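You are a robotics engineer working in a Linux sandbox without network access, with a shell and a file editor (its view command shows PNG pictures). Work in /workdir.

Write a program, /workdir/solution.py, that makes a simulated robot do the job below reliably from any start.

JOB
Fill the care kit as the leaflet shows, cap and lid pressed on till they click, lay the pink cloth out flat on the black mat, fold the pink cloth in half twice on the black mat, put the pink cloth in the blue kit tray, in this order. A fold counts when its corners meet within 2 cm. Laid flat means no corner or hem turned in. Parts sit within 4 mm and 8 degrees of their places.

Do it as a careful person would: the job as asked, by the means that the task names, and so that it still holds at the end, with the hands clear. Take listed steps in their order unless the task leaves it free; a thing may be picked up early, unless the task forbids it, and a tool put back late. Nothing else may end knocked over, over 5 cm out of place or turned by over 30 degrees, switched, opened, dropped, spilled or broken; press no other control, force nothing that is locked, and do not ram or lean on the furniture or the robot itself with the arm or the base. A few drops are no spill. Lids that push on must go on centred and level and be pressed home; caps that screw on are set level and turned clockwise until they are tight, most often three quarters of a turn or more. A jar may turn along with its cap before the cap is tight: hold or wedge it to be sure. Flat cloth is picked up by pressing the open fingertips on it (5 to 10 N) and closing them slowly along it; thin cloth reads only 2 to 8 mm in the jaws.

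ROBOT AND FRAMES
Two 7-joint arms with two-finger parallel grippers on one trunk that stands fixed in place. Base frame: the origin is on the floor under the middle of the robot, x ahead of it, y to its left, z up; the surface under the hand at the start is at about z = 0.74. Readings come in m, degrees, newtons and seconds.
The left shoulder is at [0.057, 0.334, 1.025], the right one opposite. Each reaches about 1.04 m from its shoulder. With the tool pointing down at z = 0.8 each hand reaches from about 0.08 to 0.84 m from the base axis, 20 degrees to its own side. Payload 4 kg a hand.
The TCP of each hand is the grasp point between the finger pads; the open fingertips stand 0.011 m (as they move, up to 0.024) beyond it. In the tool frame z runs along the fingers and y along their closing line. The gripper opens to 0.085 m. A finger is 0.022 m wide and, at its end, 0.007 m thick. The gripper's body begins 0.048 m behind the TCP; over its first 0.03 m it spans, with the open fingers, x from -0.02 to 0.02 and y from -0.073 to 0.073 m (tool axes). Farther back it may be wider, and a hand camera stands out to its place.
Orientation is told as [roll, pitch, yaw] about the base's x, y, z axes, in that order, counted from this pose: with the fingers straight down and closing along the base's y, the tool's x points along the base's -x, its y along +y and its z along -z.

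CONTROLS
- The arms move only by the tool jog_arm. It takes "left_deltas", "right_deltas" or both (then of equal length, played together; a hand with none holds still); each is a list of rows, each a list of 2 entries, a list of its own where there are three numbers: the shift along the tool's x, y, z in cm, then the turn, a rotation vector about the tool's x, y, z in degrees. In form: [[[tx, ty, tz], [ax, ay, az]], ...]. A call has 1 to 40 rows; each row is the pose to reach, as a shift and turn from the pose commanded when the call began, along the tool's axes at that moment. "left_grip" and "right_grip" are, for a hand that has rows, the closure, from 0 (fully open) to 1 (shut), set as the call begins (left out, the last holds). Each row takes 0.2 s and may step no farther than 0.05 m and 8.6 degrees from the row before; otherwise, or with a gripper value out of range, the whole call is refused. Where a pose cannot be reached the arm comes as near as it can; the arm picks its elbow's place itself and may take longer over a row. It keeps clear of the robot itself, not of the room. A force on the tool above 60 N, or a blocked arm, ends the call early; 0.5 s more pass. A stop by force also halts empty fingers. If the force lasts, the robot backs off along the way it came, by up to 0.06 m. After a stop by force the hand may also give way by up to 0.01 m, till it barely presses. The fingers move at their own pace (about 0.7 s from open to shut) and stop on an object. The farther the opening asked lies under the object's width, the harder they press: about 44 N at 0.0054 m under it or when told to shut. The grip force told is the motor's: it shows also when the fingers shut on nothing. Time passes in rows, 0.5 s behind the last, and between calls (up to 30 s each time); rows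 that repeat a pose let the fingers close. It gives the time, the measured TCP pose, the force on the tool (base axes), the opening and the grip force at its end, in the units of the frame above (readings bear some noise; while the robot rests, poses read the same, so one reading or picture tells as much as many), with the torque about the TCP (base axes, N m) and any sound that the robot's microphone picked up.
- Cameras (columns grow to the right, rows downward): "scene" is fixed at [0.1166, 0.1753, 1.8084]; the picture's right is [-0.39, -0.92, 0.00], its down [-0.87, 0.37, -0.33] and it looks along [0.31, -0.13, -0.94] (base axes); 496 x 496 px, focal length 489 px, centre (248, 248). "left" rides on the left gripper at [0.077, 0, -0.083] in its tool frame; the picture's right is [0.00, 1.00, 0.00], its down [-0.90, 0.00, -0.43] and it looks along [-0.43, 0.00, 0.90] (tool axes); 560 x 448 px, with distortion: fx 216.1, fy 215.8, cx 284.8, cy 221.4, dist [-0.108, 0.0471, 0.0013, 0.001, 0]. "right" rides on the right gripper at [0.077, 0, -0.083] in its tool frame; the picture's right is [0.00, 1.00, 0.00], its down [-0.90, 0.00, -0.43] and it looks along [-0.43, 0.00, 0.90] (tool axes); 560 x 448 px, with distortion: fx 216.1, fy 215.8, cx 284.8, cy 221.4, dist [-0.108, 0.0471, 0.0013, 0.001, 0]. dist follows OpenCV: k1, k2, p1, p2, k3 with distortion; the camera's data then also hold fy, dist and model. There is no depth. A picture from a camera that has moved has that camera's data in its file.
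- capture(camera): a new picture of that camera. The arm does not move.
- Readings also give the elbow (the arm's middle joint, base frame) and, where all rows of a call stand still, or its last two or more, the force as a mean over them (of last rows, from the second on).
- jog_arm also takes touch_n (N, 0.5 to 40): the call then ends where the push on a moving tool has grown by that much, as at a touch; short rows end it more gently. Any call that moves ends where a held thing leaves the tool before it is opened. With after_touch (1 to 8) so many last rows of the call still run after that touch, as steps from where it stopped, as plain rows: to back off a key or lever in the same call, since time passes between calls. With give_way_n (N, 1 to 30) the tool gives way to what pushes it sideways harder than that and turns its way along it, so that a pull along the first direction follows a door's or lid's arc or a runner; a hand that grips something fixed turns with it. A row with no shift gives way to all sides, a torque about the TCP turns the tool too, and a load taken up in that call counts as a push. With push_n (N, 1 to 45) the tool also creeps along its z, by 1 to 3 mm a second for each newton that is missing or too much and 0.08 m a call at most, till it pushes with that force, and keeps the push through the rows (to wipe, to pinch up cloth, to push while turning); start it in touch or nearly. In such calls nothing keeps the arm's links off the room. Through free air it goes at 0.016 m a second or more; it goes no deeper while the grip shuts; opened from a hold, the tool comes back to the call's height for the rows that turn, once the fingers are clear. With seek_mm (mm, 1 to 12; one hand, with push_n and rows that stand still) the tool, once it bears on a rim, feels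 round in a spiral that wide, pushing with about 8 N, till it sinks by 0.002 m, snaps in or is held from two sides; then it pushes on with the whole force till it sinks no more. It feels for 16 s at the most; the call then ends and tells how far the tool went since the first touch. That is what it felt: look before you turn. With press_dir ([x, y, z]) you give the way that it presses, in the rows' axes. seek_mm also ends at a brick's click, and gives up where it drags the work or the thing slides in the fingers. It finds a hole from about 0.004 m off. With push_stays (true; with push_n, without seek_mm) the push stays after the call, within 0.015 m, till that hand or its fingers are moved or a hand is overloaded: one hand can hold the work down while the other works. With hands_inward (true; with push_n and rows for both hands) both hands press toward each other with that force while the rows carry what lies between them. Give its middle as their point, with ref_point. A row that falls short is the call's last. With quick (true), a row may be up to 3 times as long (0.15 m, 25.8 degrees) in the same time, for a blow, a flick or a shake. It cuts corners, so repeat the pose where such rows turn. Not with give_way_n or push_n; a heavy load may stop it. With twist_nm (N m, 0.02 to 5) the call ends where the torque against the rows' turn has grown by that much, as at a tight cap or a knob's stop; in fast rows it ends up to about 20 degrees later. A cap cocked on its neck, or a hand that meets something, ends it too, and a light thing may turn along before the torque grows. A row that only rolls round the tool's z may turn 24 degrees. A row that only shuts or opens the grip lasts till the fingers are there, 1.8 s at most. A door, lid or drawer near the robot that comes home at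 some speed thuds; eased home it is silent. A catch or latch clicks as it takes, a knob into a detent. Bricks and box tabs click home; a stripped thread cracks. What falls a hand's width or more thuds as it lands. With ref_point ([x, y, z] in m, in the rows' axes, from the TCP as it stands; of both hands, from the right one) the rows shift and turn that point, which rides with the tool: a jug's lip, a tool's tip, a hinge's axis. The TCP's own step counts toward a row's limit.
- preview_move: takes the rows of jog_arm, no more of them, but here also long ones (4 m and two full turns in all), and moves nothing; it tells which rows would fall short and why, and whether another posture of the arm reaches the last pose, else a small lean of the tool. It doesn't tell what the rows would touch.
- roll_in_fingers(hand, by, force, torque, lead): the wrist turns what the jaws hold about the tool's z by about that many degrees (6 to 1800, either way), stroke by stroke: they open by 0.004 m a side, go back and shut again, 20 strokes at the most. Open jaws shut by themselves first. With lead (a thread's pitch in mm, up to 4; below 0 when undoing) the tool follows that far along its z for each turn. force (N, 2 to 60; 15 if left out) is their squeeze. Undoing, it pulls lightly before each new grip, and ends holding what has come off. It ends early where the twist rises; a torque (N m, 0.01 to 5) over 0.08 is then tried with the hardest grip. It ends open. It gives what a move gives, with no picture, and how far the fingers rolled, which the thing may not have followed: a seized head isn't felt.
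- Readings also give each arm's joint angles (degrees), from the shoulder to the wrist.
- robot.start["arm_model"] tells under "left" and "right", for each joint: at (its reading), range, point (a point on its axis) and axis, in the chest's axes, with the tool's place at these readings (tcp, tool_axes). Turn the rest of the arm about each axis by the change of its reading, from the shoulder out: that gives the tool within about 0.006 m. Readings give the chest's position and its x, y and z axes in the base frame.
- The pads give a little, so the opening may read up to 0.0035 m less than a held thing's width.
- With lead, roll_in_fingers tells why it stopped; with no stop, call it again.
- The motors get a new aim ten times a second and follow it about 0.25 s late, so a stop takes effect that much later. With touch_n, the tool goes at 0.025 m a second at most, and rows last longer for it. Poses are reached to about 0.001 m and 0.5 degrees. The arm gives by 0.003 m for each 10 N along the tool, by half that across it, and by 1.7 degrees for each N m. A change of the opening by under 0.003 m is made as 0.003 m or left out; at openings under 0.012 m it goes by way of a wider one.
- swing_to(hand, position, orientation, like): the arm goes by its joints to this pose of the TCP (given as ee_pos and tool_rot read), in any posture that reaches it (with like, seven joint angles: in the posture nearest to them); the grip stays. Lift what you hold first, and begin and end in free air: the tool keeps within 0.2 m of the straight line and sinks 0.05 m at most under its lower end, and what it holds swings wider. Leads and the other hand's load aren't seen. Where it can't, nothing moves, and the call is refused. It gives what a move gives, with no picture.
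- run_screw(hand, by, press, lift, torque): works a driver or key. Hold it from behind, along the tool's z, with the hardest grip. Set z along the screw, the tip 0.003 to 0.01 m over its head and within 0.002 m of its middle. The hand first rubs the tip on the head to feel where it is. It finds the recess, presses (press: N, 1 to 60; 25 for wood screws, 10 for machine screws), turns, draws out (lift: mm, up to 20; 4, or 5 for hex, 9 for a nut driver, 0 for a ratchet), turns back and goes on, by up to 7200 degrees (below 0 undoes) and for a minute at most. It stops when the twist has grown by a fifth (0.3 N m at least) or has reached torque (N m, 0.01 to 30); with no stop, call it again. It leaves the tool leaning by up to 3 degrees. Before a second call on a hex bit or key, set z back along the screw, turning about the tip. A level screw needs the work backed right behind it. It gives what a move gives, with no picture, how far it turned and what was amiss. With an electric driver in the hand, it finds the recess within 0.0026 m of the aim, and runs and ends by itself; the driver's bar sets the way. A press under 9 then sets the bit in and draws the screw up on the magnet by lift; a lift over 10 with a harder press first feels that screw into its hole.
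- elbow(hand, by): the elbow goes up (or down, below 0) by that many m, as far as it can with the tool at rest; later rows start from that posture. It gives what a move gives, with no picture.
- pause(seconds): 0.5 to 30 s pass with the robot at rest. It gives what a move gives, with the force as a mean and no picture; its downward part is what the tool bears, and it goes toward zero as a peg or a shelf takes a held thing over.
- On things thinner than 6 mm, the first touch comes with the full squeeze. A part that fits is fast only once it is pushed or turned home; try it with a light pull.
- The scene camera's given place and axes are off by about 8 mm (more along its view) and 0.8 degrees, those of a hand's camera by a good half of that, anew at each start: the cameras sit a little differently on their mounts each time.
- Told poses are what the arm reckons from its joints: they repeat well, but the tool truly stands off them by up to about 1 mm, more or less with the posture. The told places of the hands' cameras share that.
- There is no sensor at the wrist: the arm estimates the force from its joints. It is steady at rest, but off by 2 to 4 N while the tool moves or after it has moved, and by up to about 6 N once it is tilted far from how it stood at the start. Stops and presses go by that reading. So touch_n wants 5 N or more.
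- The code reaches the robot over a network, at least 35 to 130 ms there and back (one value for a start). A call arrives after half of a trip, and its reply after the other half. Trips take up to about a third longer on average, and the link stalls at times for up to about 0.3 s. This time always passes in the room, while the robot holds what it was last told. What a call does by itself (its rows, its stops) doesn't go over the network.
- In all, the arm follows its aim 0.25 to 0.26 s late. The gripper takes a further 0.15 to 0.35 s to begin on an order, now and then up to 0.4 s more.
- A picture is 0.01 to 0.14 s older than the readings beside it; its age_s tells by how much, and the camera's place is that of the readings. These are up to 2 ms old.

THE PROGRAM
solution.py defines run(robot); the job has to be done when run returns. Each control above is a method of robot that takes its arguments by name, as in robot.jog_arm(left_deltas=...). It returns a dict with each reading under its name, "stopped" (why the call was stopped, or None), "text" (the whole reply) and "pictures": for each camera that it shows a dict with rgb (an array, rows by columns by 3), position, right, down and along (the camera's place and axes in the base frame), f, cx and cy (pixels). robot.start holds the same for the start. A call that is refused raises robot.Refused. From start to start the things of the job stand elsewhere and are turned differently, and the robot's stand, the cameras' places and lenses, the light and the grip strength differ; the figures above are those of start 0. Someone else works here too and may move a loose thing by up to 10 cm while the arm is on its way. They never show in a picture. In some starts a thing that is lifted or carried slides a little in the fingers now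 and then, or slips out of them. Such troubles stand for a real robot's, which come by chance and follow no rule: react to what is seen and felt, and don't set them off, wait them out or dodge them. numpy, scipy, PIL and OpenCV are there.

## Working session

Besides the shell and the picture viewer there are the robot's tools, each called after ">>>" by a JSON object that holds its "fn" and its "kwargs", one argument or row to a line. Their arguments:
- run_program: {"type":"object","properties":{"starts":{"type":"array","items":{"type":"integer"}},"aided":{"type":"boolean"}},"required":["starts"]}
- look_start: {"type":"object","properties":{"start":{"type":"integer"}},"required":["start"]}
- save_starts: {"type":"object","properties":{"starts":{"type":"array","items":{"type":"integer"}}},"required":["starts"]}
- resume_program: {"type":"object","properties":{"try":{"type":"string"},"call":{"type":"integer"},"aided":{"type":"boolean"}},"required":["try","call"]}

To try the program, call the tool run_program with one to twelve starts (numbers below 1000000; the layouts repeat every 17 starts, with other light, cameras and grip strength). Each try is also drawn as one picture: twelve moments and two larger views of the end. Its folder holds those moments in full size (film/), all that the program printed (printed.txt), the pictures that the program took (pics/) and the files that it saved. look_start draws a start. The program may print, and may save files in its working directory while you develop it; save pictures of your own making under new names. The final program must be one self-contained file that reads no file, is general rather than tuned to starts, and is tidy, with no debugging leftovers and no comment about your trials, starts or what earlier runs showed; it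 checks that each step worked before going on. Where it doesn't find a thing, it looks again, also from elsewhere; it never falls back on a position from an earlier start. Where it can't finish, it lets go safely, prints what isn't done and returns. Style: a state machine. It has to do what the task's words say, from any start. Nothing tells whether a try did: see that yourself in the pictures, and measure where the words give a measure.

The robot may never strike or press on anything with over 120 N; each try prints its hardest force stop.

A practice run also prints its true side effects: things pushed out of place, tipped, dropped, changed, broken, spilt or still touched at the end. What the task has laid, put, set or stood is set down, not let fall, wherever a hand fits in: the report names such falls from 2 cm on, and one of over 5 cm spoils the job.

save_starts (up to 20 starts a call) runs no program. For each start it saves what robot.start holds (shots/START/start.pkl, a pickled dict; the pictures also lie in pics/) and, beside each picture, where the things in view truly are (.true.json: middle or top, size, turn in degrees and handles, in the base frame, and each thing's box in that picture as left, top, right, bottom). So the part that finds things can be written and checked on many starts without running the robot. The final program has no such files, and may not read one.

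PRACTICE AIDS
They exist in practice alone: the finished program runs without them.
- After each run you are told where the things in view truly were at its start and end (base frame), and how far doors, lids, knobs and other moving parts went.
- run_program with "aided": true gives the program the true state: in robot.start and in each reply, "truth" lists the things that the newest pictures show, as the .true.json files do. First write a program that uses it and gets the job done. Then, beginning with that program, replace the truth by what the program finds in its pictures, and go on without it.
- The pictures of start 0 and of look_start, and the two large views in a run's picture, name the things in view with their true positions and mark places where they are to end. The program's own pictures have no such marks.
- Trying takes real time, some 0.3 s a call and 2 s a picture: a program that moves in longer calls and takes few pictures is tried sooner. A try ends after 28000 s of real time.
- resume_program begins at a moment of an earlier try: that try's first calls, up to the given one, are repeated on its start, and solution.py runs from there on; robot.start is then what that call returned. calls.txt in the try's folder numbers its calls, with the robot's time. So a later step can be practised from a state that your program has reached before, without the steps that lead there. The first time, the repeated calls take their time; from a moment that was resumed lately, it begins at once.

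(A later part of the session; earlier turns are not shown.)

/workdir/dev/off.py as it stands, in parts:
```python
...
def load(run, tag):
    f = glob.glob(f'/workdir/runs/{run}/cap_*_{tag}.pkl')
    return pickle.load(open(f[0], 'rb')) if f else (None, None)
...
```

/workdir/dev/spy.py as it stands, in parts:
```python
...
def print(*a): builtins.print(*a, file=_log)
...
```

View /workdir/v/m.png

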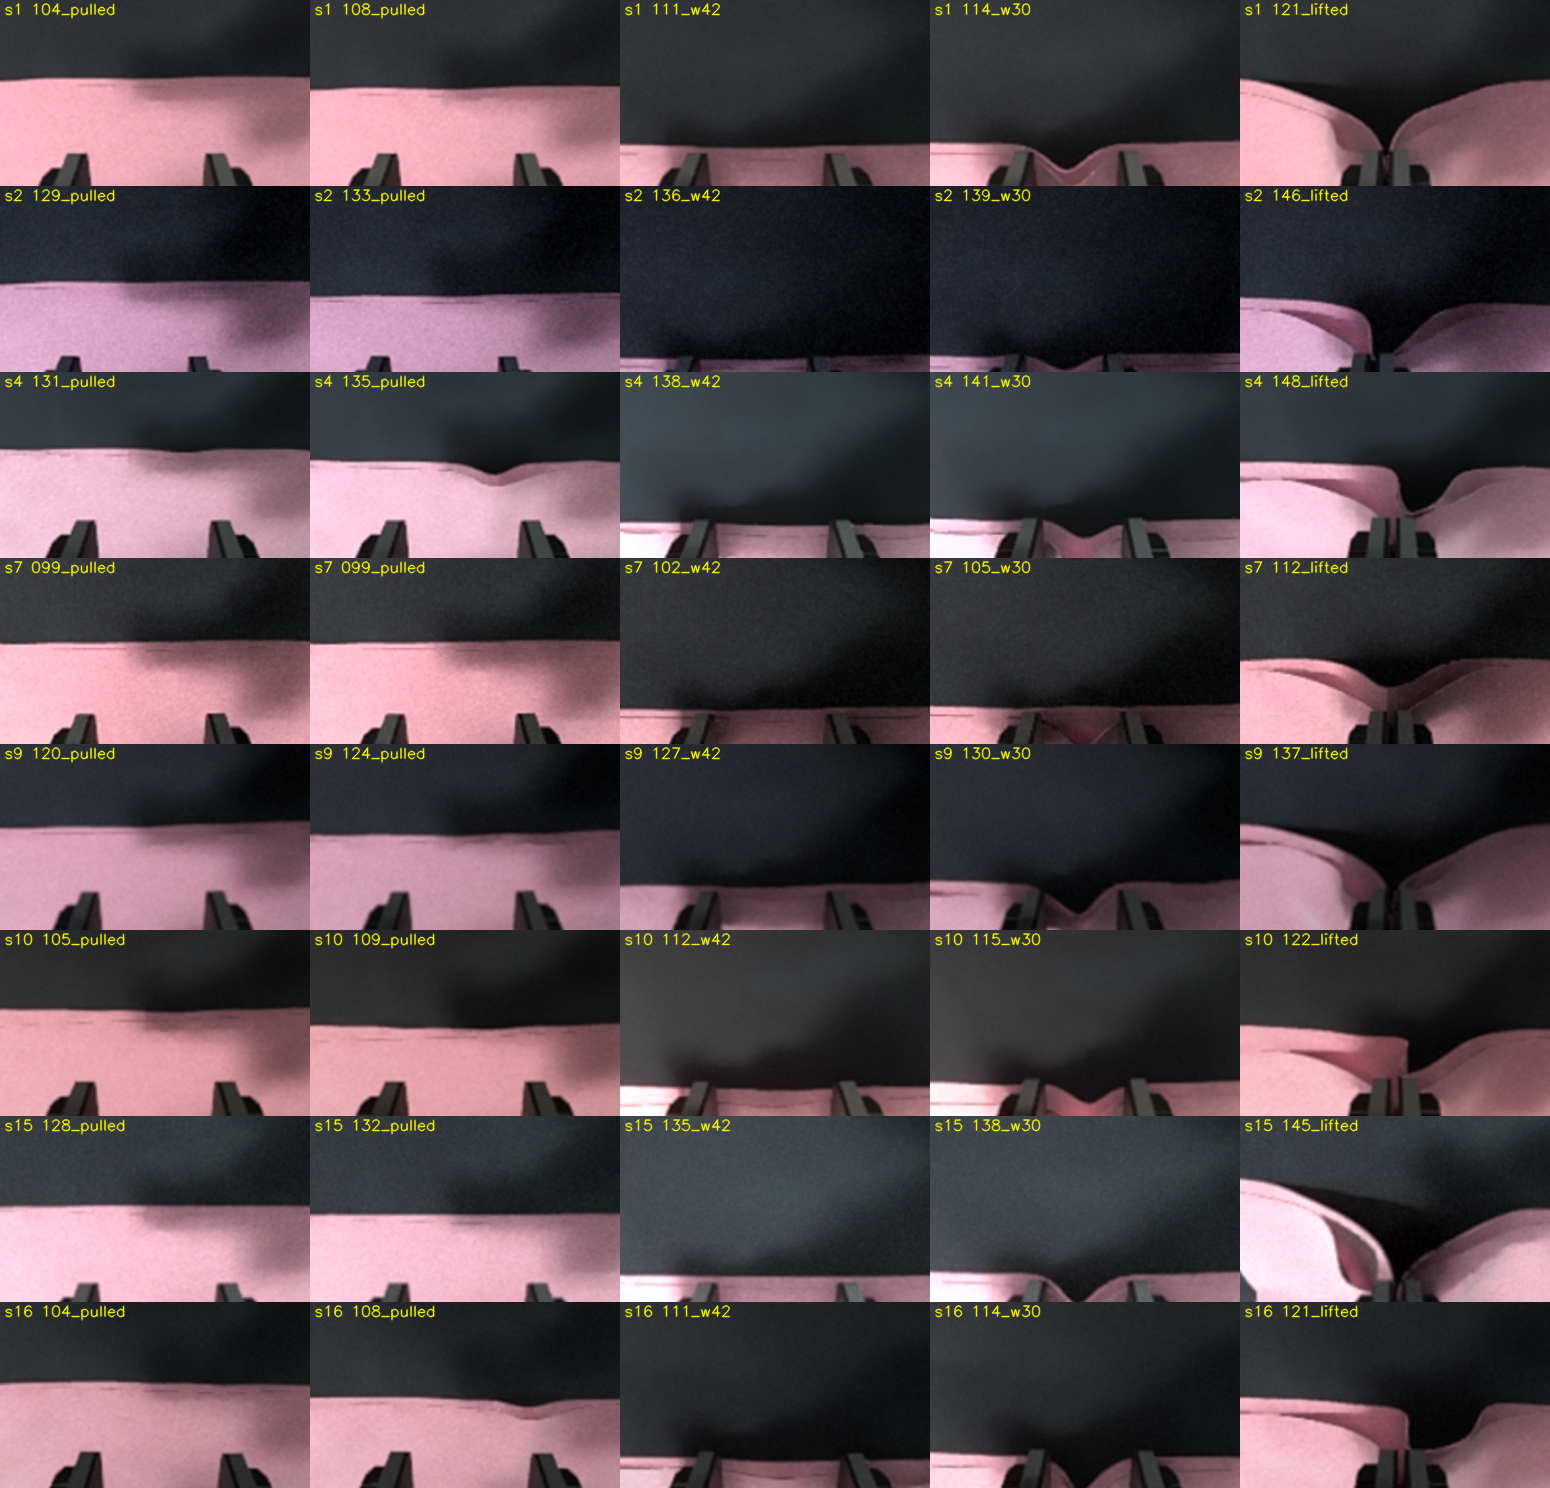

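```bash
cd /workdir && cat > dev/seg.sh <<'EOF'
#!/bin/bash
# seg.sh RUNDIR FROM TO [width]: log between two patterns, one line a call
sed -n "/$2/,/$3/p" /workdir/runs/$1/log.txt | sed -E 's/F=\[[^]]*\]//g; s/\{[^}]*\}//; s/\.[0-9]([],])/\1/g' | paste -sd' ' | sed 's/  #/\n#/g' | sed -E 's/ +/ /g; s/, /,/g' | cut -c1-${4:-200}
EOF
chmod +x dev/seg.sh; dev/seg.sh 077_start12 "#8 " "SAY lifted" | grep -v capture; for s in 1 9; do echo; dev/seg.sh 079_start$s "STATE fold_twice" "trail" | grep -v capture | sed -n '5,19p' | sed -E 's/ l \[[^c]*cloth/ /; s/ r \[[^c]*cloth/ /'; done; echo; dev/seg.sh 079_start15 "STATE stow" "STATE inspect" 260; grep -B3 -m1 "Interrupted" runs/079_start13/log.txt | cut -c1-420;  grep -B3 -m1 "Interrupted" runs/079_start2/log.txt | cut -c1-420; grep -B3 "Interrupted" runs/079_start14/log.txt | grep -v cloth | cut -c1-420
```

```text
#8 t=203.8 l [497,198,763] [0,0,179] w=42.8/1.6 cloth [[-95,-181,1],[-95,116,1],[-94,120,1],[-93,-178,2]] 0.53 
#9 t=204.6 l [504,198,763] [0,-0,179] w=42.8/1.4 cloth [[-95,-181,1],[-95,116,1],[-90,115,2],[-92,-173,2]] 0.53 
#10 t=205.3 l [513,197,763] [0,-0,179] w=42.8/1.1 cloth [[-92,-177,1],[-92,113,1],[-82,112,2],[-88,-169,2]] 0.53 
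#12 t=206.8 r [395,199,780] [-0,-25,-0] w=42.0/0.1 cloth [[-92,-177,1],[-92,113,1],[-82,112,2],[-88,-169,2]] 0.53 
#13 t=208.3 r [395,198,764] [-0,-25,-0] w=42.4/1.1 cloth [[-92,-177,1],[-92,113,1],[-82,112,2],[-88,-169,2]] 0.53 
#15 t=209.8 l [515,198,764] [0,0,179] w=33.2/1.7 r [395,199,765] [0,-25,-0] w=36.3/0.9 cloth [[-90,-178,1],[-90,113,1],[-75,112,2],[-83,-168,2]] 0.51 
#16 t=211.7 l [515,198,764] [0,0,179] w=28.8/2.1 r [395,200,765] [0,-25,-0] w=30.0/0.1 cloth [[-92,-172,1],[-93,107,1],[-73,112,1],[-84,-162,2]] 0.5 
#18 t=213.7 l [516,198,765] [0,0,179] w=23.5/1.8 r [395,200,766] [0,-25,0] w=22.9/0.2 cloth [[-91,-171,1],[-92,106,1],[-69,113,1],[-80,-163,2]] 0.5 
#19 t=215.4 l [516,197,765] [0,0,179] w=16.4/0.1 r [395,198,766] [0,-25,0] w=16.4/1.8 cloth [[-92,-168,1],[-91,105,1],[-67,110,1],[-77,-162,2]] 0.48 
#21 t=217.3 l [516,198,765] [0,0,179] w=10.1/0.0 r [395,198,766] [-0,-25,0] w=10.5/0.7 cloth [[-94,-165,1],[-95,100,1],[-69,107,2],[-72,-163,2]] 0.46 
#22 t=218.9 l [516,198,765] [0,0,179] w=2.1/7.4 r [395,199,766] [-0,-25,-0] w=2.3/5.7 cloth [[-99,-160,1],[-97,95,1],[-70,103,2],[-71,-161,1]] 0.42 
#24 t=220.1 l [515,198,768] [0,0,179] w=2.1/6.3 r [394,198,768] [-0,-25,0] w=2.1/4.1 cloth [[-99,-160,1],[-97,95,1],[-70,103,2],[-71,-161,1]] 0.43 SAY pinched [[-99,-160,1],[-97,95,1],[-70,103,2],[-71
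#25 t=221.7 l [515,198,808] [0,0,179] w=2.1/6.5 r [394,199,808] [-0,-25,-0] w=2.1/4.5 cloth [[-100,-148,1],[-95,86,1],[-69,93,2],[-73,-150,2]] 0.43 

#102 t=224.1  [[-93,-180,1],[-94,116,1],[-96,119,1],[-95,-179,2]] 0.53 
#103 t=225.2  [[-92,-178,2],[-92,114,1],[-92,114,2],[-92,-176,3]] 0.52 
#105 t=226.8  [[-90,-177,2],[-89,113,1],[-88,112,2],[-89,-175,3]] 0.53 
#107 t=228.3  [[-87,-177,2],[-87,112,1],[-86,111,2],[-87,-175,3]] 0.51 
#109 t=229.8  [[-87,-177,2],[-87,112,1],[-86,111,2],[-87,-175,3]] 0.51 
#110 t=231.3  [[-87,-177,2],[-87,112,1],[-86,111,2],[-87,-175,3]] 0.51 
#112 t=232.9  [[-87,-176,2],[-86,112,1],[-84,111,2],[-86,-173,3]] 0.51 
#113 t=233.9  [[-86,-175,2],[-86,109,1],[-84,108,2],[-85,-171,3]] 0.5 
#115 t=236.1  [[-87,-171,1],[-87,105,1],[-82,103,2],[-84,-166,2]] 0.5 
#116 t=237.1  [[-88,-168,1],[-88,103,1],[-83,101,2],[-85,-163,2]] 0.49 
#117 t=238.5  [[-89,-165,1],[-88,103,1],[-81,100,2],[-85,-160,2]] 0.47 
#118 t=240.1  [[-92,-159,1],[-88,101,1],[-78,98,2],[-86,-154,2]] 0.43 
#119 t=241.1  [[-93,-159,1],[-89,100,1],[-79,99,2],[-87,-153,2]] 0.43 gather [('left',[0,0,0],0,0.0017),('right',[180,-11,
#120 t=242.8  [[-94,-148,1],[-93,88,1],[-85,86,2],[-88,-141,2]] 0.42 
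#122 t=246.5  [[-60,48,31],[-55,50,35],[-55,63,43],[-52,33,48]] 0.13 

#117 t=254.6  [[-94,-179,1],[-93,119,1],[-94,120,2],[-95,-178,2]] 0.53 
#118 t=256.2  [[-94,-179,1],[-93,119,1],[-94,120,2],[-95,-178,2]] 0.53 
#119 t=257.4  [[-93,-177,1],[-92,117,1],[-90,115,2],[-92,-173,3]] 0.53 
#121 t=258.9  [[-92,-176,1],[-89,116,1],[-87,114,2],[-89,-172,3]] 0.53 
#123 t=260.4  [[-89,-175,1],[-86,115,1],[-84,114,2],[-87,-171,3]] 0.52 
#125 t=262.0  [[-89,-175,1],[-86,115,1],[-84,114,2],[-87,-171,3]] 0.52 
#126 t=263.5  [[-89,-175,1],[-86,115,1],[-84,114,2],[-87,-171,3]] 0.52 
#128 t=265.2  [[-89,-172,1],[-84,115,1],[-80,113,2],[-85,-168,2]] 0.5 
#129 t=266.9  [[-91,-168,1],[-87,109,1],[-81,108,2],[-87,-162,2]] 0.5 
#131 t=272.9  [[-89,-168,1],[-84,110,1],[-78,108,2],[-84,-163,2]] 0.5 
#132 t=274.1  [[-89,-167,1],[-85,107,1],[-79,105,2],[-84,-161,2]] 0.49 
#133 t=275.2  [[-90,-163,1],[-85,105,1],[-78,102,2],[-84,-157,3]] 0.47 
#134 t=276.4  [[-91,-160,1],[-86,103,1],[-75,101,2],[-83,-152,2]] 0.43 
#135 t=277.4  [[-92,-159,1],[-86,103,1],[-75,102,2],[-84,-151,2]] 0.43 gather [('left',[-0,0,0],0,0.0024),('right',[180,
#136 t=279.0  [[-95,-148,1],[-90,92,1],[-80,90,2],[-87,-140,3]] 0.42 

STATE stow t=319.8 wall=709 
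#154 t=323.4 l [500,350,1049] [0,20,-179] w=85.1/0.2 cloth [[-45,3,1],[-48,8,2],[-45,-1,4],[-42,-2,1]] 0.25 
#155 t=327.2 r [597,-18,832] [0,0,-177] w=36.0/0.0 cloth [[-45,3,1],[-48,8,2],[-45,-1,4],[-42,-2,1]] 0.25 
#156 capture right lies_in True 
#157 t=329.8 r [597,-18,767] [0,0,-177] w=36.0/0.0 cloth [[-45,3,1],[-48,8,2],[-45,-1,4],[-42,-2,1]] 0.25 
#158 capture right 
#159 t=331.6 r [597,-14,769] [0,0,-177] w=27.3/0.1 cloth [[-45,3,1],[-48,8,2],[-45,-1,4],[-42,-2,1]] 0.26 
#160 t=333.1 r [597,-10,769] [0,0,-177] w=18.5/0.0 cloth [[-45,3,1],[-48,8,2],[-45,-1,4],[-42,-2,1]] 0.26 
#161 t=334.8 r [596,-6,769] [0,0,-177] w=12.3/0.3 cloth [[-45,3,1],[-48,8,2],[-45,-1,4],[-42,-2,1]] 0.25 
#162 t=336.3 r [598,-0,774] [-0,0,-177] w=5.3/20.8 cloth [[-45,3,1],[-48,8,1],[-45,0,4],[-42,-2,1]] 0.24 
#163 capture right 
#164 t=341.9 r [622,-272,786] [-0,-0,-179] w=2.1/31.2 cloth [[-9,-263,1],[-12,-258,2],[-19,-273,4],[-3,-269,1]] 0.23 
#165 t=343.1 r [624,-275,779] [0,0,-179] w=1.8/30.6 stops so far: 1,the hardest at 60 N stopped in row 1 (right hand): the force on the tool passed its limit at 60 N (the readings are from after the stop); the commanded pose is now the measured one cloth [[-9,
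#166 t=344.7 l [500,350,1049] [0,20,-179] w=39.9/0.0 r [624,-275,780] [0,0,-179] w=39.5/0.0 stops so far: 1,the hardest at 60 N cloth [[-9,-266,1],[-12,-262,2],[-23,-282,3],[-4,-273,1]] 0.25 
#167 t=345.7 l [500,350,1049] [0,20,-179] w=39.9/0.0 stops so far: 1,the hardest at 60 N cloth [[-9,-266,1],[-12,-262,2],[-23,-282,3],[-4,-273,1]] 0.25 
#168 t=347.1 r [624,-276,901] [0,0,-179] w=39.5/0.0 stops so far: 1,the hardest at 60 N cloth [[-9,-266,1],[-12,-262,2],[-23,-282,3],[-4,-273,1]] 0.25 
#169 t=350.8 r [399,-400,1049] [0,20,-160] w=39.5/0.0 stops so far: 1,the hardest at 60 N cloth [[-9,-266,1],[-12,-262,2],[-23,-282,3],[-4,-273,1]] 0.25 
#170 t=352.6 l [500,350,1049] [0,20,-179] w=39.9/0.1 stops so far: 1,the hardest at 60 N cloth [[-9,-266,1],[-12,-262,2],[-23,-282,3],[-4,-273,1]] 0.25 STATE inspect t=352.6 wall=820
      cloth [[-89, -178, 1], [-95, 115, 1], [-96, 119, 1], [-95, -179, 1]] 0.52
  #99 t=216.9 {'right_grip': 0.51} r [469.3, 154.2, 912.5] [-0.3, -6.7, -23.6] F=[0.4, -0.6, -1.0] w=42.1/0.2 right hand out of reach, approached as far as the arm can: row 1 (row 1: the arm would meet the other arm; short by 0.031 m and 6.0 degrees)
      cloth [[-89, -178, 1], [-95, 115, 1], [-96, 119, 1], [-95, -179, 1]] 0.52
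Interrupted: the hand fell short
      cloth [[-95, -177, 1], [-94, 122, 1], [-94, 119, 1], [-95, -179, 2]] 0.52
  #115 t=252.1 {'right_grip': 0.51} r [386.6, 35.0, 933.7] [-0.1, -2.4, -44.1] F=[-2.0, 1.9, 2.8] w=42.1/0.0 right hand out of reach, approached as far as the arm can: row 1 (row 1: the arm would meet the other arm; short by 0.028 m and 6.0 degrees)
      cloth [[-95, -177, 1], [-94, 122, 1], [-94, 119, 1], [-95, -179, 2]] 0.52
Interrupted: the hand fell short
  #149 t=319.9 {} l [700.8, 267.3, 812.9] [-0.1, 0.2, -90.1] F=[-2.1, 0.4, 0.2] w=30.3/0.0 r [698.9, 65.1, 799.4] [-3.8, -0.6, 105.3] F=[0.7, 0.7, -0.5] w=29.9/0.0 right hand out of reach, approached as far as the arm can: row 3 (row 3: joint 4 at its end (1 is at the shoulder); short by 0.015 m and 1.0 degrees)
Interrupted: the hand fell short
--
  #153 t=326.0 {} r [695.6, 64.0, 844.9] [-4.5, -0.6, 105.3] F=[-0.6, 1.3, -0.3] w=40.1/0.0 right hand out of reach, approached as far as the arm can: row 1 (row 1: joint 4 at its end (1 is at the shoulder); short by 0.022 m and 0.0 degrees)
Interrupted: the hand fell short
--
  #157 t=331.0 {} r [693.2, 62.4, 874.7] [-5.0, -0.9, 105.3] F=[-0.5, -1.3, -0.5] w=40.1/0.0 right hand out of reach, approached as far as the arm can: row 1 (row 1: joint 4 at its end (1 is at the shoulder); short by 0.025 m and 1.0 degrees)
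Interrupted: the hand fell short
```

View /workdir/runs/079_start15/film.png

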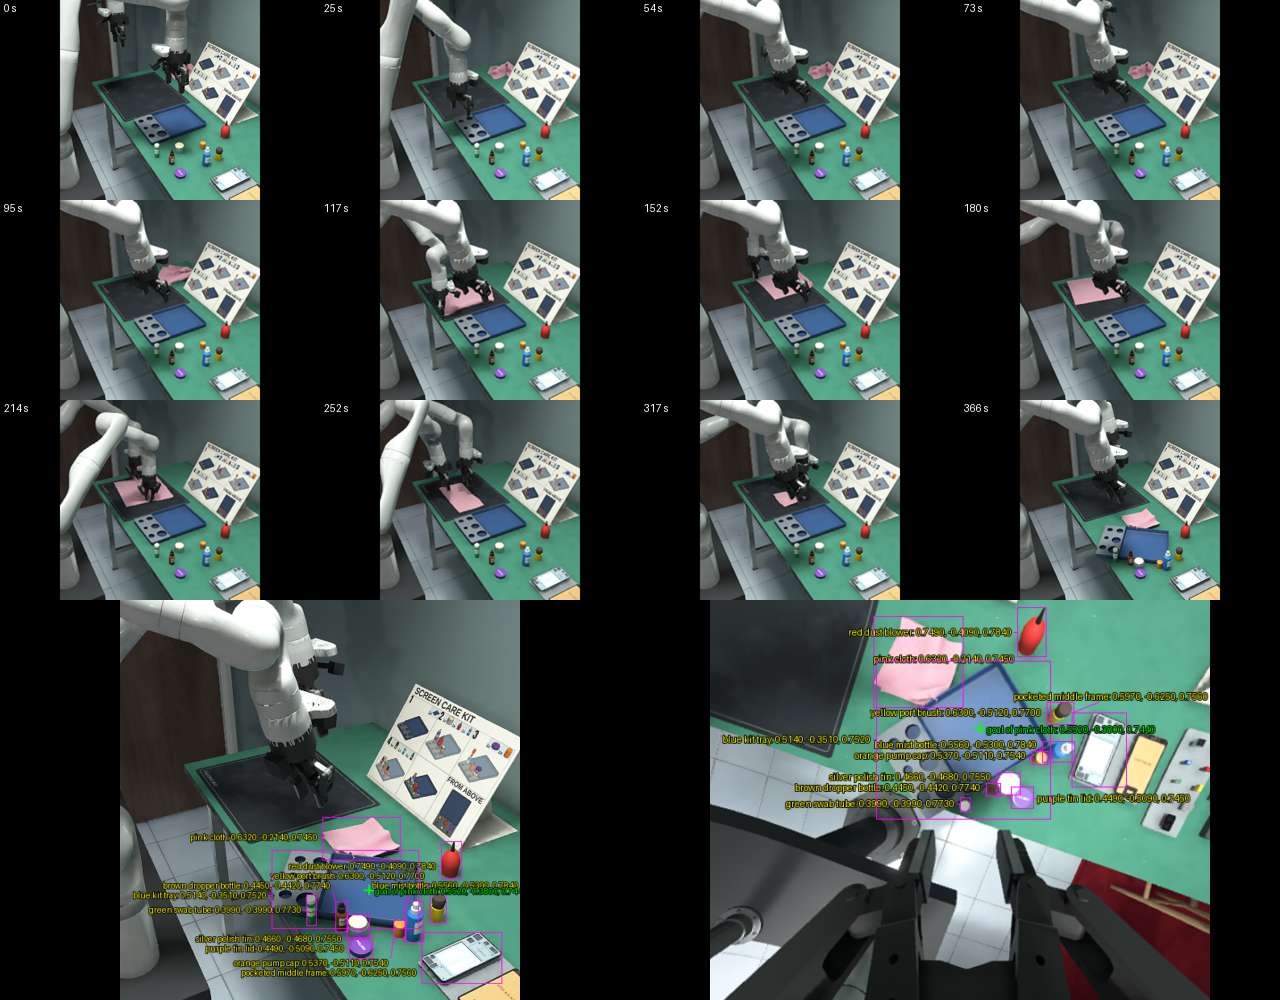

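```bash
cd /workdir && python3 - <<'EOF'
import pickle,glob
last=None
for f in sorted(glob.glob('runs/079_start15/cap_*.pkl')):
    d=pickle.load(open(f,'rb')); t={x['name']:x for x in d[4] or []}
    k=t.get('blue kit tray')
    if k and k['centre']!=last: print(f,k['centre'],k.get('turn', k.get('yaw'))); last=k['centre']
EOF
dev/seg.sh 079_start15 "STATE fold_twice" "hem_shift" 230 | head -14
```

```text
runs/079_start15/cap_005.pkl [0.575, -0.21, 0.752] -90.0
runs/079_start15/cap_172.pkl [0.514, -0.351, 0.752] -128.0
STATE fold_twice t=242.2 wall=475 
#110 t=245.8 l [604,98,832] [0,-0,179] w=42.3/0.1 cloth [[-91,-179,1],[-95,116,1],[-96,118,1],[-95,-179,1]] 0.53 
#111 t=250.6 r [471,43,907] [0,-7,-18] w=42.3/0.0 right hand out of reach,approached as far as the arm can: row 21 (row 21: the arm would meet the other arm; short by 0.013 m and 4.0 degrees) cloth [[-91,-179,1],[-95,116,1],[-96,1
#112 t=251.8 r [481,97,833] [-0,-11,-0] w=42.3/0.0 cloth [[-91,-179,1],[-95,116,1],[-96,118,1],[-95,-179,1]] 0.53 
#113 capture right NOTE MOVED lies_in None 
#114 t=253.1 l [604,98,832] [0,-0,179] w=42.3/0.0 r [481,97,833] [-0,-11,-0] w=42.3/0.1 cloth [[-91,-179,1],[-95,116,1],[-96,118,1],[-95,-179,1]] 0.53 
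#115 t=254.1 l [604,98,832] [0,-0,179] w=42.3/0.1 r [481,97,833] [-0,-11,-0] w=42.3/0.1 cloth [[-91,-179,1],[-95,116,1],[-96,118,1],[-95,-179,1]] 0.53 
#116 t=255.8 l [604,98,887] [0,-0,179] w=42.3/0.0 r [480,98,888] [0,-11,-0] w=42.3/0.0 cloth [[-91,-179,1],[-95,116,1],[-96,118,1],[-95,-179,1]] 0.53 
#117 t=256.6 r [475,90,906] [0,-11,-0] w=42.3/0.0 right hand out of reach,approached as far as the arm can: row 1 (row 1: the arm would meet the other arm; short by 0.014 m and 0.0 degrees) cloth [[-91,-179,1],[-95,116,1],[-96,118
#118 t=261.8 r [399,-399,1051] [-0,19,-160] w=42.3/0.2 cloth [[-91,-179,1],[-95,116,1],[-96,118,1],[-95,-179,1]] 0.53 STATE inspect t=261.8 wall=496 
#119 t=264.6 l [516,129,1067] [-0,7,179] w=85.1/0.1 cloth [[-91,-179,1],[-95,116,1],[-96,118,1],[-95,-179,1]] 0.53 
#120 capture left NOTE 49 open 0.53 NOTE T-B[-1,2][-4,0] cloth_shape (0.0439,[([-96,-179],92,1.2),([52,-176],94,0.4),([53,116],92,0.6),([-96,119],86,1.5)]) is_rectangle (True,[151,300],0.99) STATE fold_twice t=264.6 wall=503 
#121 t=268.2 l [604,98,832] [-0,0,179] w=42.3/0.1 cloth [[-91,-179,1],[-95,116,1],[-96,118,1],[-95,-179,1]] 0.53 
#122 t=273.2 r [471,39,909] [-0,-7,-19] w=42.3/0.1 right hand out of reach,approached as far as the arm can: row 21 (row 21: the arm would meet the other arm; short by 0.017 m and 5.0 degrees) cloth [[-91,-179,1],[-95,116,1],[-96,
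```

```bash
cd /workdir && grep -E "#16[0-4] " runs/079_start15/log.txt | cut -c1-170; python3 - <<'EOF'
import glob,cv2,numpy as np,os,re
rows=[]
for s in (1,9,15):
    fs=sorted(glob.glob(f'runs/079_start{s}/x_*.png')); r=[]
    for k in ('flap','held','tray'):
        f=[f for f in fs if k in f]
        im=cv2.resize(cv2.imread(f[-1])[100:330,130:440],None,fx=1.2,fy=1.2,interpolation=cv2.INTER_CUBIC) if f else np.zeros((276,372,3),np.uint8); cv2.putText(im,f's{s} '+k,(4,14),0,.5,(0,255,255),1,cv2.LINE_AA); r.append(im)
    d=sorted(glob.glob(f'runs/079_start{s}/dbg_*.png'))
    r+= [cv2.resize(cv2.imread(f)[120:470,120:470],(276,276),interpolation=cv2.INTER_AREA) for f in d[-2:]]
    rows.append(np.hstack(r))
cv2.imwrite('v/m.png',np.vstack(rows))
EOF
```

```text
  #160 t=333.1 {'right_grip': 0.79} r [597.0, -10.0, 769.5] [0.0, 0.0, -177.7] F=[-0.1, -0.4, 0.4] w=18.5/0.0 
  #161 t=334.8 {'right_grip': 0.86} r [596.3, -6.3, 769.4] [0.0, 0.1, -177.8] F=[-0.8, -0.9, -0.4] w=12.3/0.3 
  #162 t=336.3 {'right_grip': 1.0} r [598.1, -0.2, 774.3] [-0.3, 0.4, -177.7] F=[0.5, 1.0, 5.4] w=5.3/20.8 
  #163 capture right
  #164 t=341.9 {} r [622.7, -272.6, 786.2] [-0.1, -0.4, -179.8] F=[-3.1, 10.0, 21.4] w=2.1/31.2 
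```

View /workdir/v/m.png

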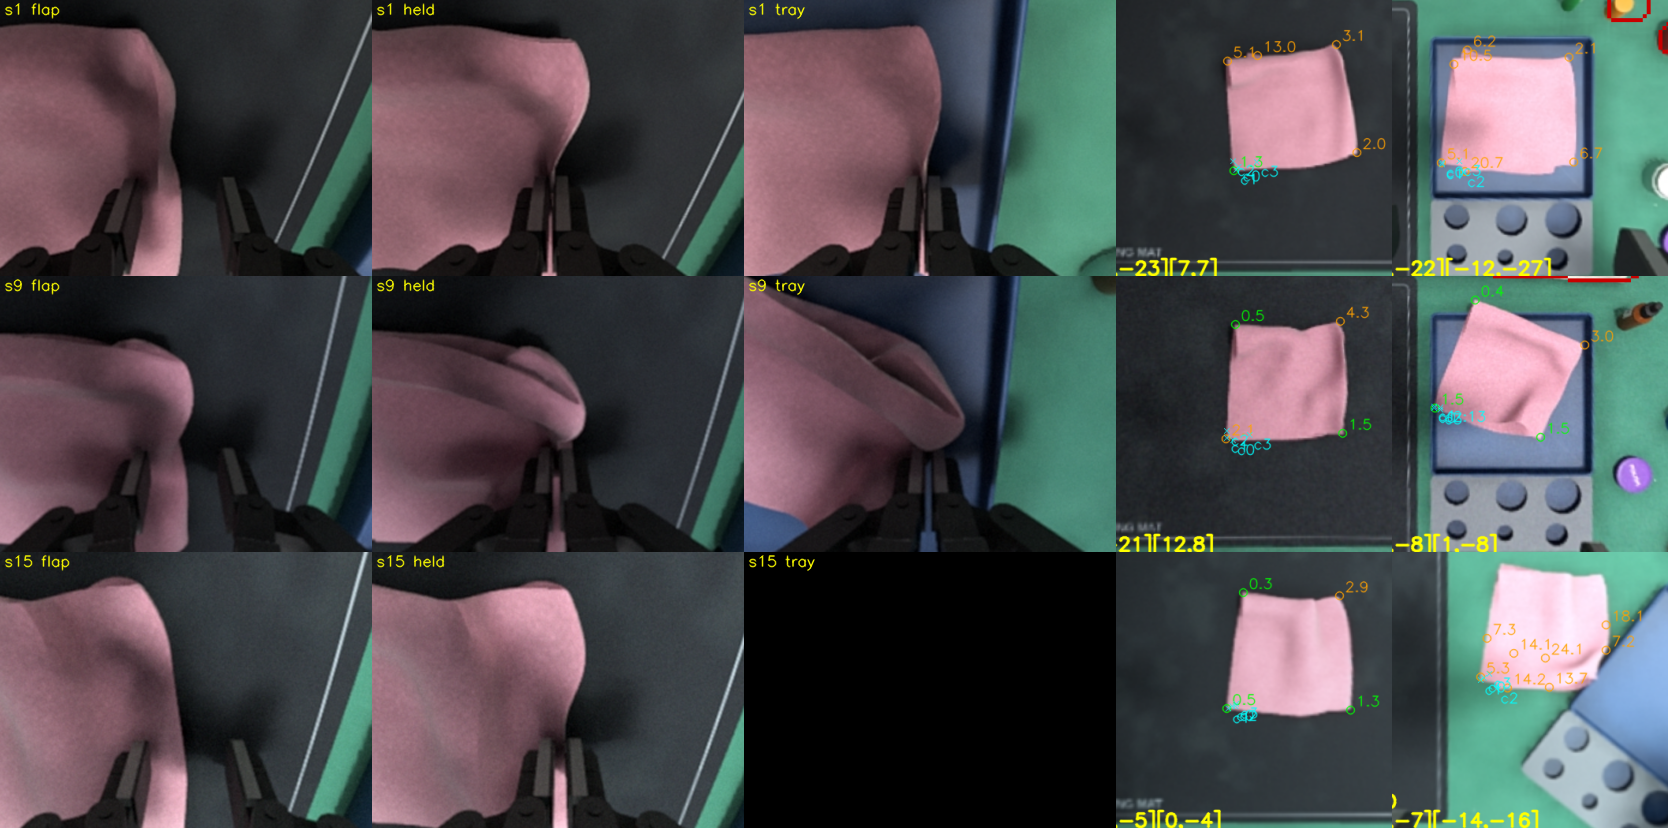

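```bash
cd /workdir && wc -l src/*.py && cat src/00_head.py src/10_hands.py
```

```text
   89 src/00_head.py
  185 src/10_hands.py
  161 src/20_view.py
  182 src/30_kitsee.py
  242 src/40_cloth.py
  238 src/50_job.py
  229 src/60_clothmoves.py
  240 src/61_clothjob.py
   10 src/90_run.py
 1576 total
"""Fills the care kit, then lays the pink cloth flat, folds it twice and puts it in the tray.

The job is a state machine (class Job). Every state looks before it acts and looks again
afterwards; what it sees decides which state comes next. Lengths are in m, angles in degrees.
"""
import itertools
import math
from dataclasses import dataclass, replace
from functools import cached_property

import cv2
import numpy as np
from scipy.ndimage import distance_transform_edt, gaussian_filter1d, map_coordinates
from scipy.optimize import least_squares
from scipy.spatial.transform import Rotation

TABLE = 0.74
UP = np.array([0.0, 0.0, 1.0])
SHOULDER = {'left': np.array([0.06, 0.33, 1.025]), 'right': np.array([0.06, -0.33, 1.025])}
CAMERA_ON_TOOL = np.array([0.077, 0.0, -0.083])
FULL_OPENING = 0.085


# ---------------------------------------------------------------------------- geometry

def norm(v):
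    return np.linalg.norm(v, axis=-1)


def unit(v):
    return v / norm(v)[..., None]


def bearing(v):
    return math.degrees(math.atan2(v[1], v[0]))


def towards(angle):
    return np.array([math.cos(math.radians(angle)), math.sin(math.radians(angle)), 0.0])


def wrap(angle):
    return (angle + 180) % 360 - 180


def at(point, z):
    return np.array([point[0], point[1], z], float)


def spin(angle):
    c, s, _ = towards(angle)
    return np.array([[c, -s, 0], [s, c, 0], [0, 0, 1]])


def ring(count):
    """Level unit vectors all the way round."""
    return np.array([towards(360 * k / count) for k in range(count)])


def grid(half, step):
    """Level offsets that cover a square, row by row."""
    ticks = np.arange(-half, half + step / 2, step)
    return np.stack(np.meshgrid(ticks, ticks, [0.0], indexing='ij'), -1).reshape(-1, 3)


def square(values):
    """Values that belong to a grid, as an image."""
    return values.reshape(2 * (math.isqrt(len(values)),) + values.shape[1:])


def ramp(value, zero, one):
    """0 at zero, 1 at one, a straight line between them."""
    return np.clip((value - zero) / (one - zero), 0, 1)


@dataclass(frozen=True, eq=False)
class Place:
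    """Where a flat thing lies and how it is turned."""
    origin: np.ndarray
    turn: float = 0.0

    def world(self, local):
        return self.origin + np.asarray(local) @ spin(self.turn).T

    def local(self, point):
        return (point - self.origin) @ spin(self.turn)

    def way(self, angle):
        return towards(self.turn + angle)


# ---------------------------------------------------------------------------- hands

SHORT = 'the hand fell short'


class Interrupted(Exception):
    """A move did not get where it should: something was in the way, or left the fingers."""


class GiveUp(Exception):
    """The job cannot be finished."""


def tip_length(opening):
    """How far the fingertips stand beyond the grasp point."""
    return 0.0245 - 0.0135 * (opening / FULL_OPENING) ** 3


def hand_pieces(opening):
    """Points all over each piece of the hand (fingers, body, wrist, camera), in the tool's axes."""
    gap, tip = opening / 2, tip_length(opening)
    boxes = [((-0.011, 0.011), (gap, gap + 0.008), (-0.016, tip)),
             ((-0.012, 0.012), (gap, gap + 0.018), (-0.026, -0.012)),
             ((-0.020, 0.020), (gap * 0.8, gap + 0.032), (-0.048, -0.026)),
             ((-0.020, 0.020), (0, 0.073), (-0.080, -0.048)),
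             ((-0.040, 0.040), (0, 0.060), (-0.200, -0.080)),
             ((0.040, 0.100), (0, 0.030), (-0.120, -0.066))]
    halves = [np.array(list(itertools.product(*(np.linspace(low, high, 2 + int((high - low) / 0.014))
                                                for low, high in box)))) for box in boxes]
    return [half * [1, side, 1] for half in halves for side in (1, -1)]


@dataclass(frozen=True, eq=False)
class Pose:
    """A hand's grasp point. Its camera stands out toward heading and the fingers close across that;
    pitch leans the fingers toward the heading, roll to the left of it."""
    point: np.ndarray
    heading: float = 0.0
    pitch: float = 0.0
    roll: float = 0.0

    @property
    def angles(self):
        return np.array([self.heading, self.pitch, self.roll])

    @property
    def axes(self):
        turn = Rotation.from_euler('xyz', [self.roll, -self.pitch, self.heading], degrees=True)
        return turn.as_matrix() * [1, -1, -1]

    @property
    def tip(self):
        return self.point + self.axes[:, 2] * tip_length(0)

    def shifted(self, shift):
        return replace(self, point=self.point + shift)

    def at_least(self, z):
        return self.shifted(UP * max(0, z - self.point[2]))

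    def holding(self, on_tool, point):
        """The same attitude, with the point on_tool (in the tool's axes) at point."""
        return replace(self, point=point - self.axes @ on_tool)

    def blend(self, other, share):
        return Pose(self.point + (other.point - self.point) * share,
                    *(self.angles + (other.angles - self.angles) * share))


def azimuth(hand, point):
    return bearing(point - SHOULDER[hand])


def reachable(hand, pose):
    wrist = norm(pose.point - 0.31 * pose.axes[:, 2] - SHOULDER[hand])
    return 0.28 < wrist < 0.712 and abs(pose.heading - azimuth(hand, pose.point)) <= 135


LEANS = sorted(itertools.product(range(-60, 61, 3), repeat=2), key=lambda lean: math.hypot(*lean))


def reaching(hand, on_tool, point, heading, pitch=0.0):
    """The pose that has on_tool at point and leans no more than the arm needs."""
    poses = (Pose(point, heading, pitch + p, r).holding(on_tool, point) for p, r in LEANS)
    return next((pose for pose in poses if reachable(hand, pose)), Pose(point, heading, pitch).holding(on_tool, point))


class Hands:
    """Both arms, moved in base coordinates."""

    def __init__(self, robot):
        self.robot = robot
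        self.reading = robot.start
        self.mounts = {hand: np.zeros(6) for hand in SHOULDER}
        self.pose = {hand: self.measured(hand) for hand in SHOULDER}  # as last commanded

    def measured(self, hand):
        point = np.array(self.reading[hand + '_ee_pos'], float)
        roll, pitch, yaw = self.reading[hand + '_tool_rot']
        ahead = azimuth(hand, point)
        return Pose(point, ahead + wrap(yaw + 180 - ahead), pitch, -roll)

    def track(self, hand, aim):
        """Keeps the commanded pose, and lets the readings slowly correct it."""
        now = self.measured(hand)
        close = norm(now.point - aim.point) < 0.002 and norm(now.angles - aim.angles) < 1.2
        self.pose[hand] = aim.blend(now, 0.2) if close else now

    def opening(self, hand):
        return self.reading[hand + '_gripper_width']

    def look(self, hand):
        picture = self.robot.capture(camera=hand)['pictures'][hand]
        return View(picture, self.measured(hand), self.opening(hand), self.mounts[hand])

    def heard_click(self):
        return any(word in self.reading['text'].partition('heard')[2] for word in ('snap', 'click'))

    def play(self, paths, opening=None, **options):
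        """Runs a list of poses for each hand, one a row. Returns why it stopped early, or None."""
        for first in range(0, len(next(iter(paths.values()))), 40):
            call = {}
            for hand, path in paths.items():
                now = self.pose[hand]
                call[hand + '_deltas'] = [[((pose.point - now.point) @ now.axes * 100).tolist(),
                                           Rotation.from_matrix(now.axes.T @ pose.axes).as_rotvec(degrees=True).tolist()]
                                          for pose in path[first:first + 40]]
                if opening is not None:
                    call[hand + '_grip'] = float(np.clip(1 - opening / FULL_OPENING, 0, 1))
            self.reading = self.robot.jog_arm(**call, **options)
            for hand, path in paths.items():
                aim = path[first:first + 40][-1]
                self.track(hand, aim)
                if self.reading['stopped'] or norm(self.pose[hand].point - aim.point) > 0.008 and 'push_n' not in options:
                    return self.reading['stopped'] or SHORT
        return None

    def paths(self, ways, step):
        """Straight lines through each hand's waypoints, cut into rows that keep the hands in step."""
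        ways = {hand: [self.pose[hand]] + (way if isinstance(way, list) else [way]) for hand, way in ways.items()}
        paths = {hand: [] for hand in ways}
        for k in range(1, len(next(iter(ways.values())))):
            rows = max(math.ceil(max(norm(way[k].point - way[k - 1].point) / step,
                                     norm(way[k].angles - way[k - 1].angles) / 7.2, 0.01)) for way in ways.values())
            for hand, way in ways.items():
                paths[hand] += [way[k - 1].blend(way[k], (row + 1) / rows) for row in range(rows)]
        return paths

    def move(self, step=0.04, opening=None, **ways):
        """Moves through free air; a hand is given a pose or a list of them."""
        paths = self.paths(ways, step)
        stopped = self.play({hand: path + path[-1:] for hand, path in paths.items()}, opening)
        if stopped == SHORT:  # after a press the arm's aim lies deeper than its readings
            stopped = self.play(self.paths({hand: path[-1] for hand, path in paths.items()}, step), opening)
        if stopped:
            raise Interrupted(stopped)

    def feel(self, hand, pose, force=6):
        """Moves slowly toward pose; tells whether the hand met something on the way."""
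        return bool(self.play(self.paths({hand: pose}, 0.004), touch_n=force))

    def press(self, hand, force, rows, opening=None, **options):
        """Presses straight down through the rows: a list of poses, or a number of rows to stand still for."""
        now = self.pose[hand]
        path = [now] * rows if isinstance(rows, int) else rows
        return self.play({hand: path}, opening, push_n=force, press_dir=(-UP @ now.axes).tolist(), **options)

    def bear_down(self, paths, opening=None):
        """Aims the hands at poses within the table, so that the arms' give sets the force on it."""
        self.play(paths, opening)
        if not self.reading['stopped']:
            self.pose.update({hand: path[-1] for hand, path in paths.items()})

    def set_opening(self, opening, *hands):
        self.play({hand: [self.pose[hand]] for hand in hands}, opening)

    def swing(self, hand, pose):
        """Goes to pose by the joints, elbow up and the wrist in the middle of its range."""
        sign, ahead = (1 if hand == 'right' else -1), azimuth(hand, pose.point)
        self.reading = self.robot.swing_to(
            hand=hand, position=pose.point.tolist(), orientation=[-pose.roll, pose.pitch, wrap(pose.heading + 180)],
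            like=[sign * ahead, 0, 0, 105, 0, 55, sign * (pose.heading - ahead)])
        self.track(hand, pose)
```

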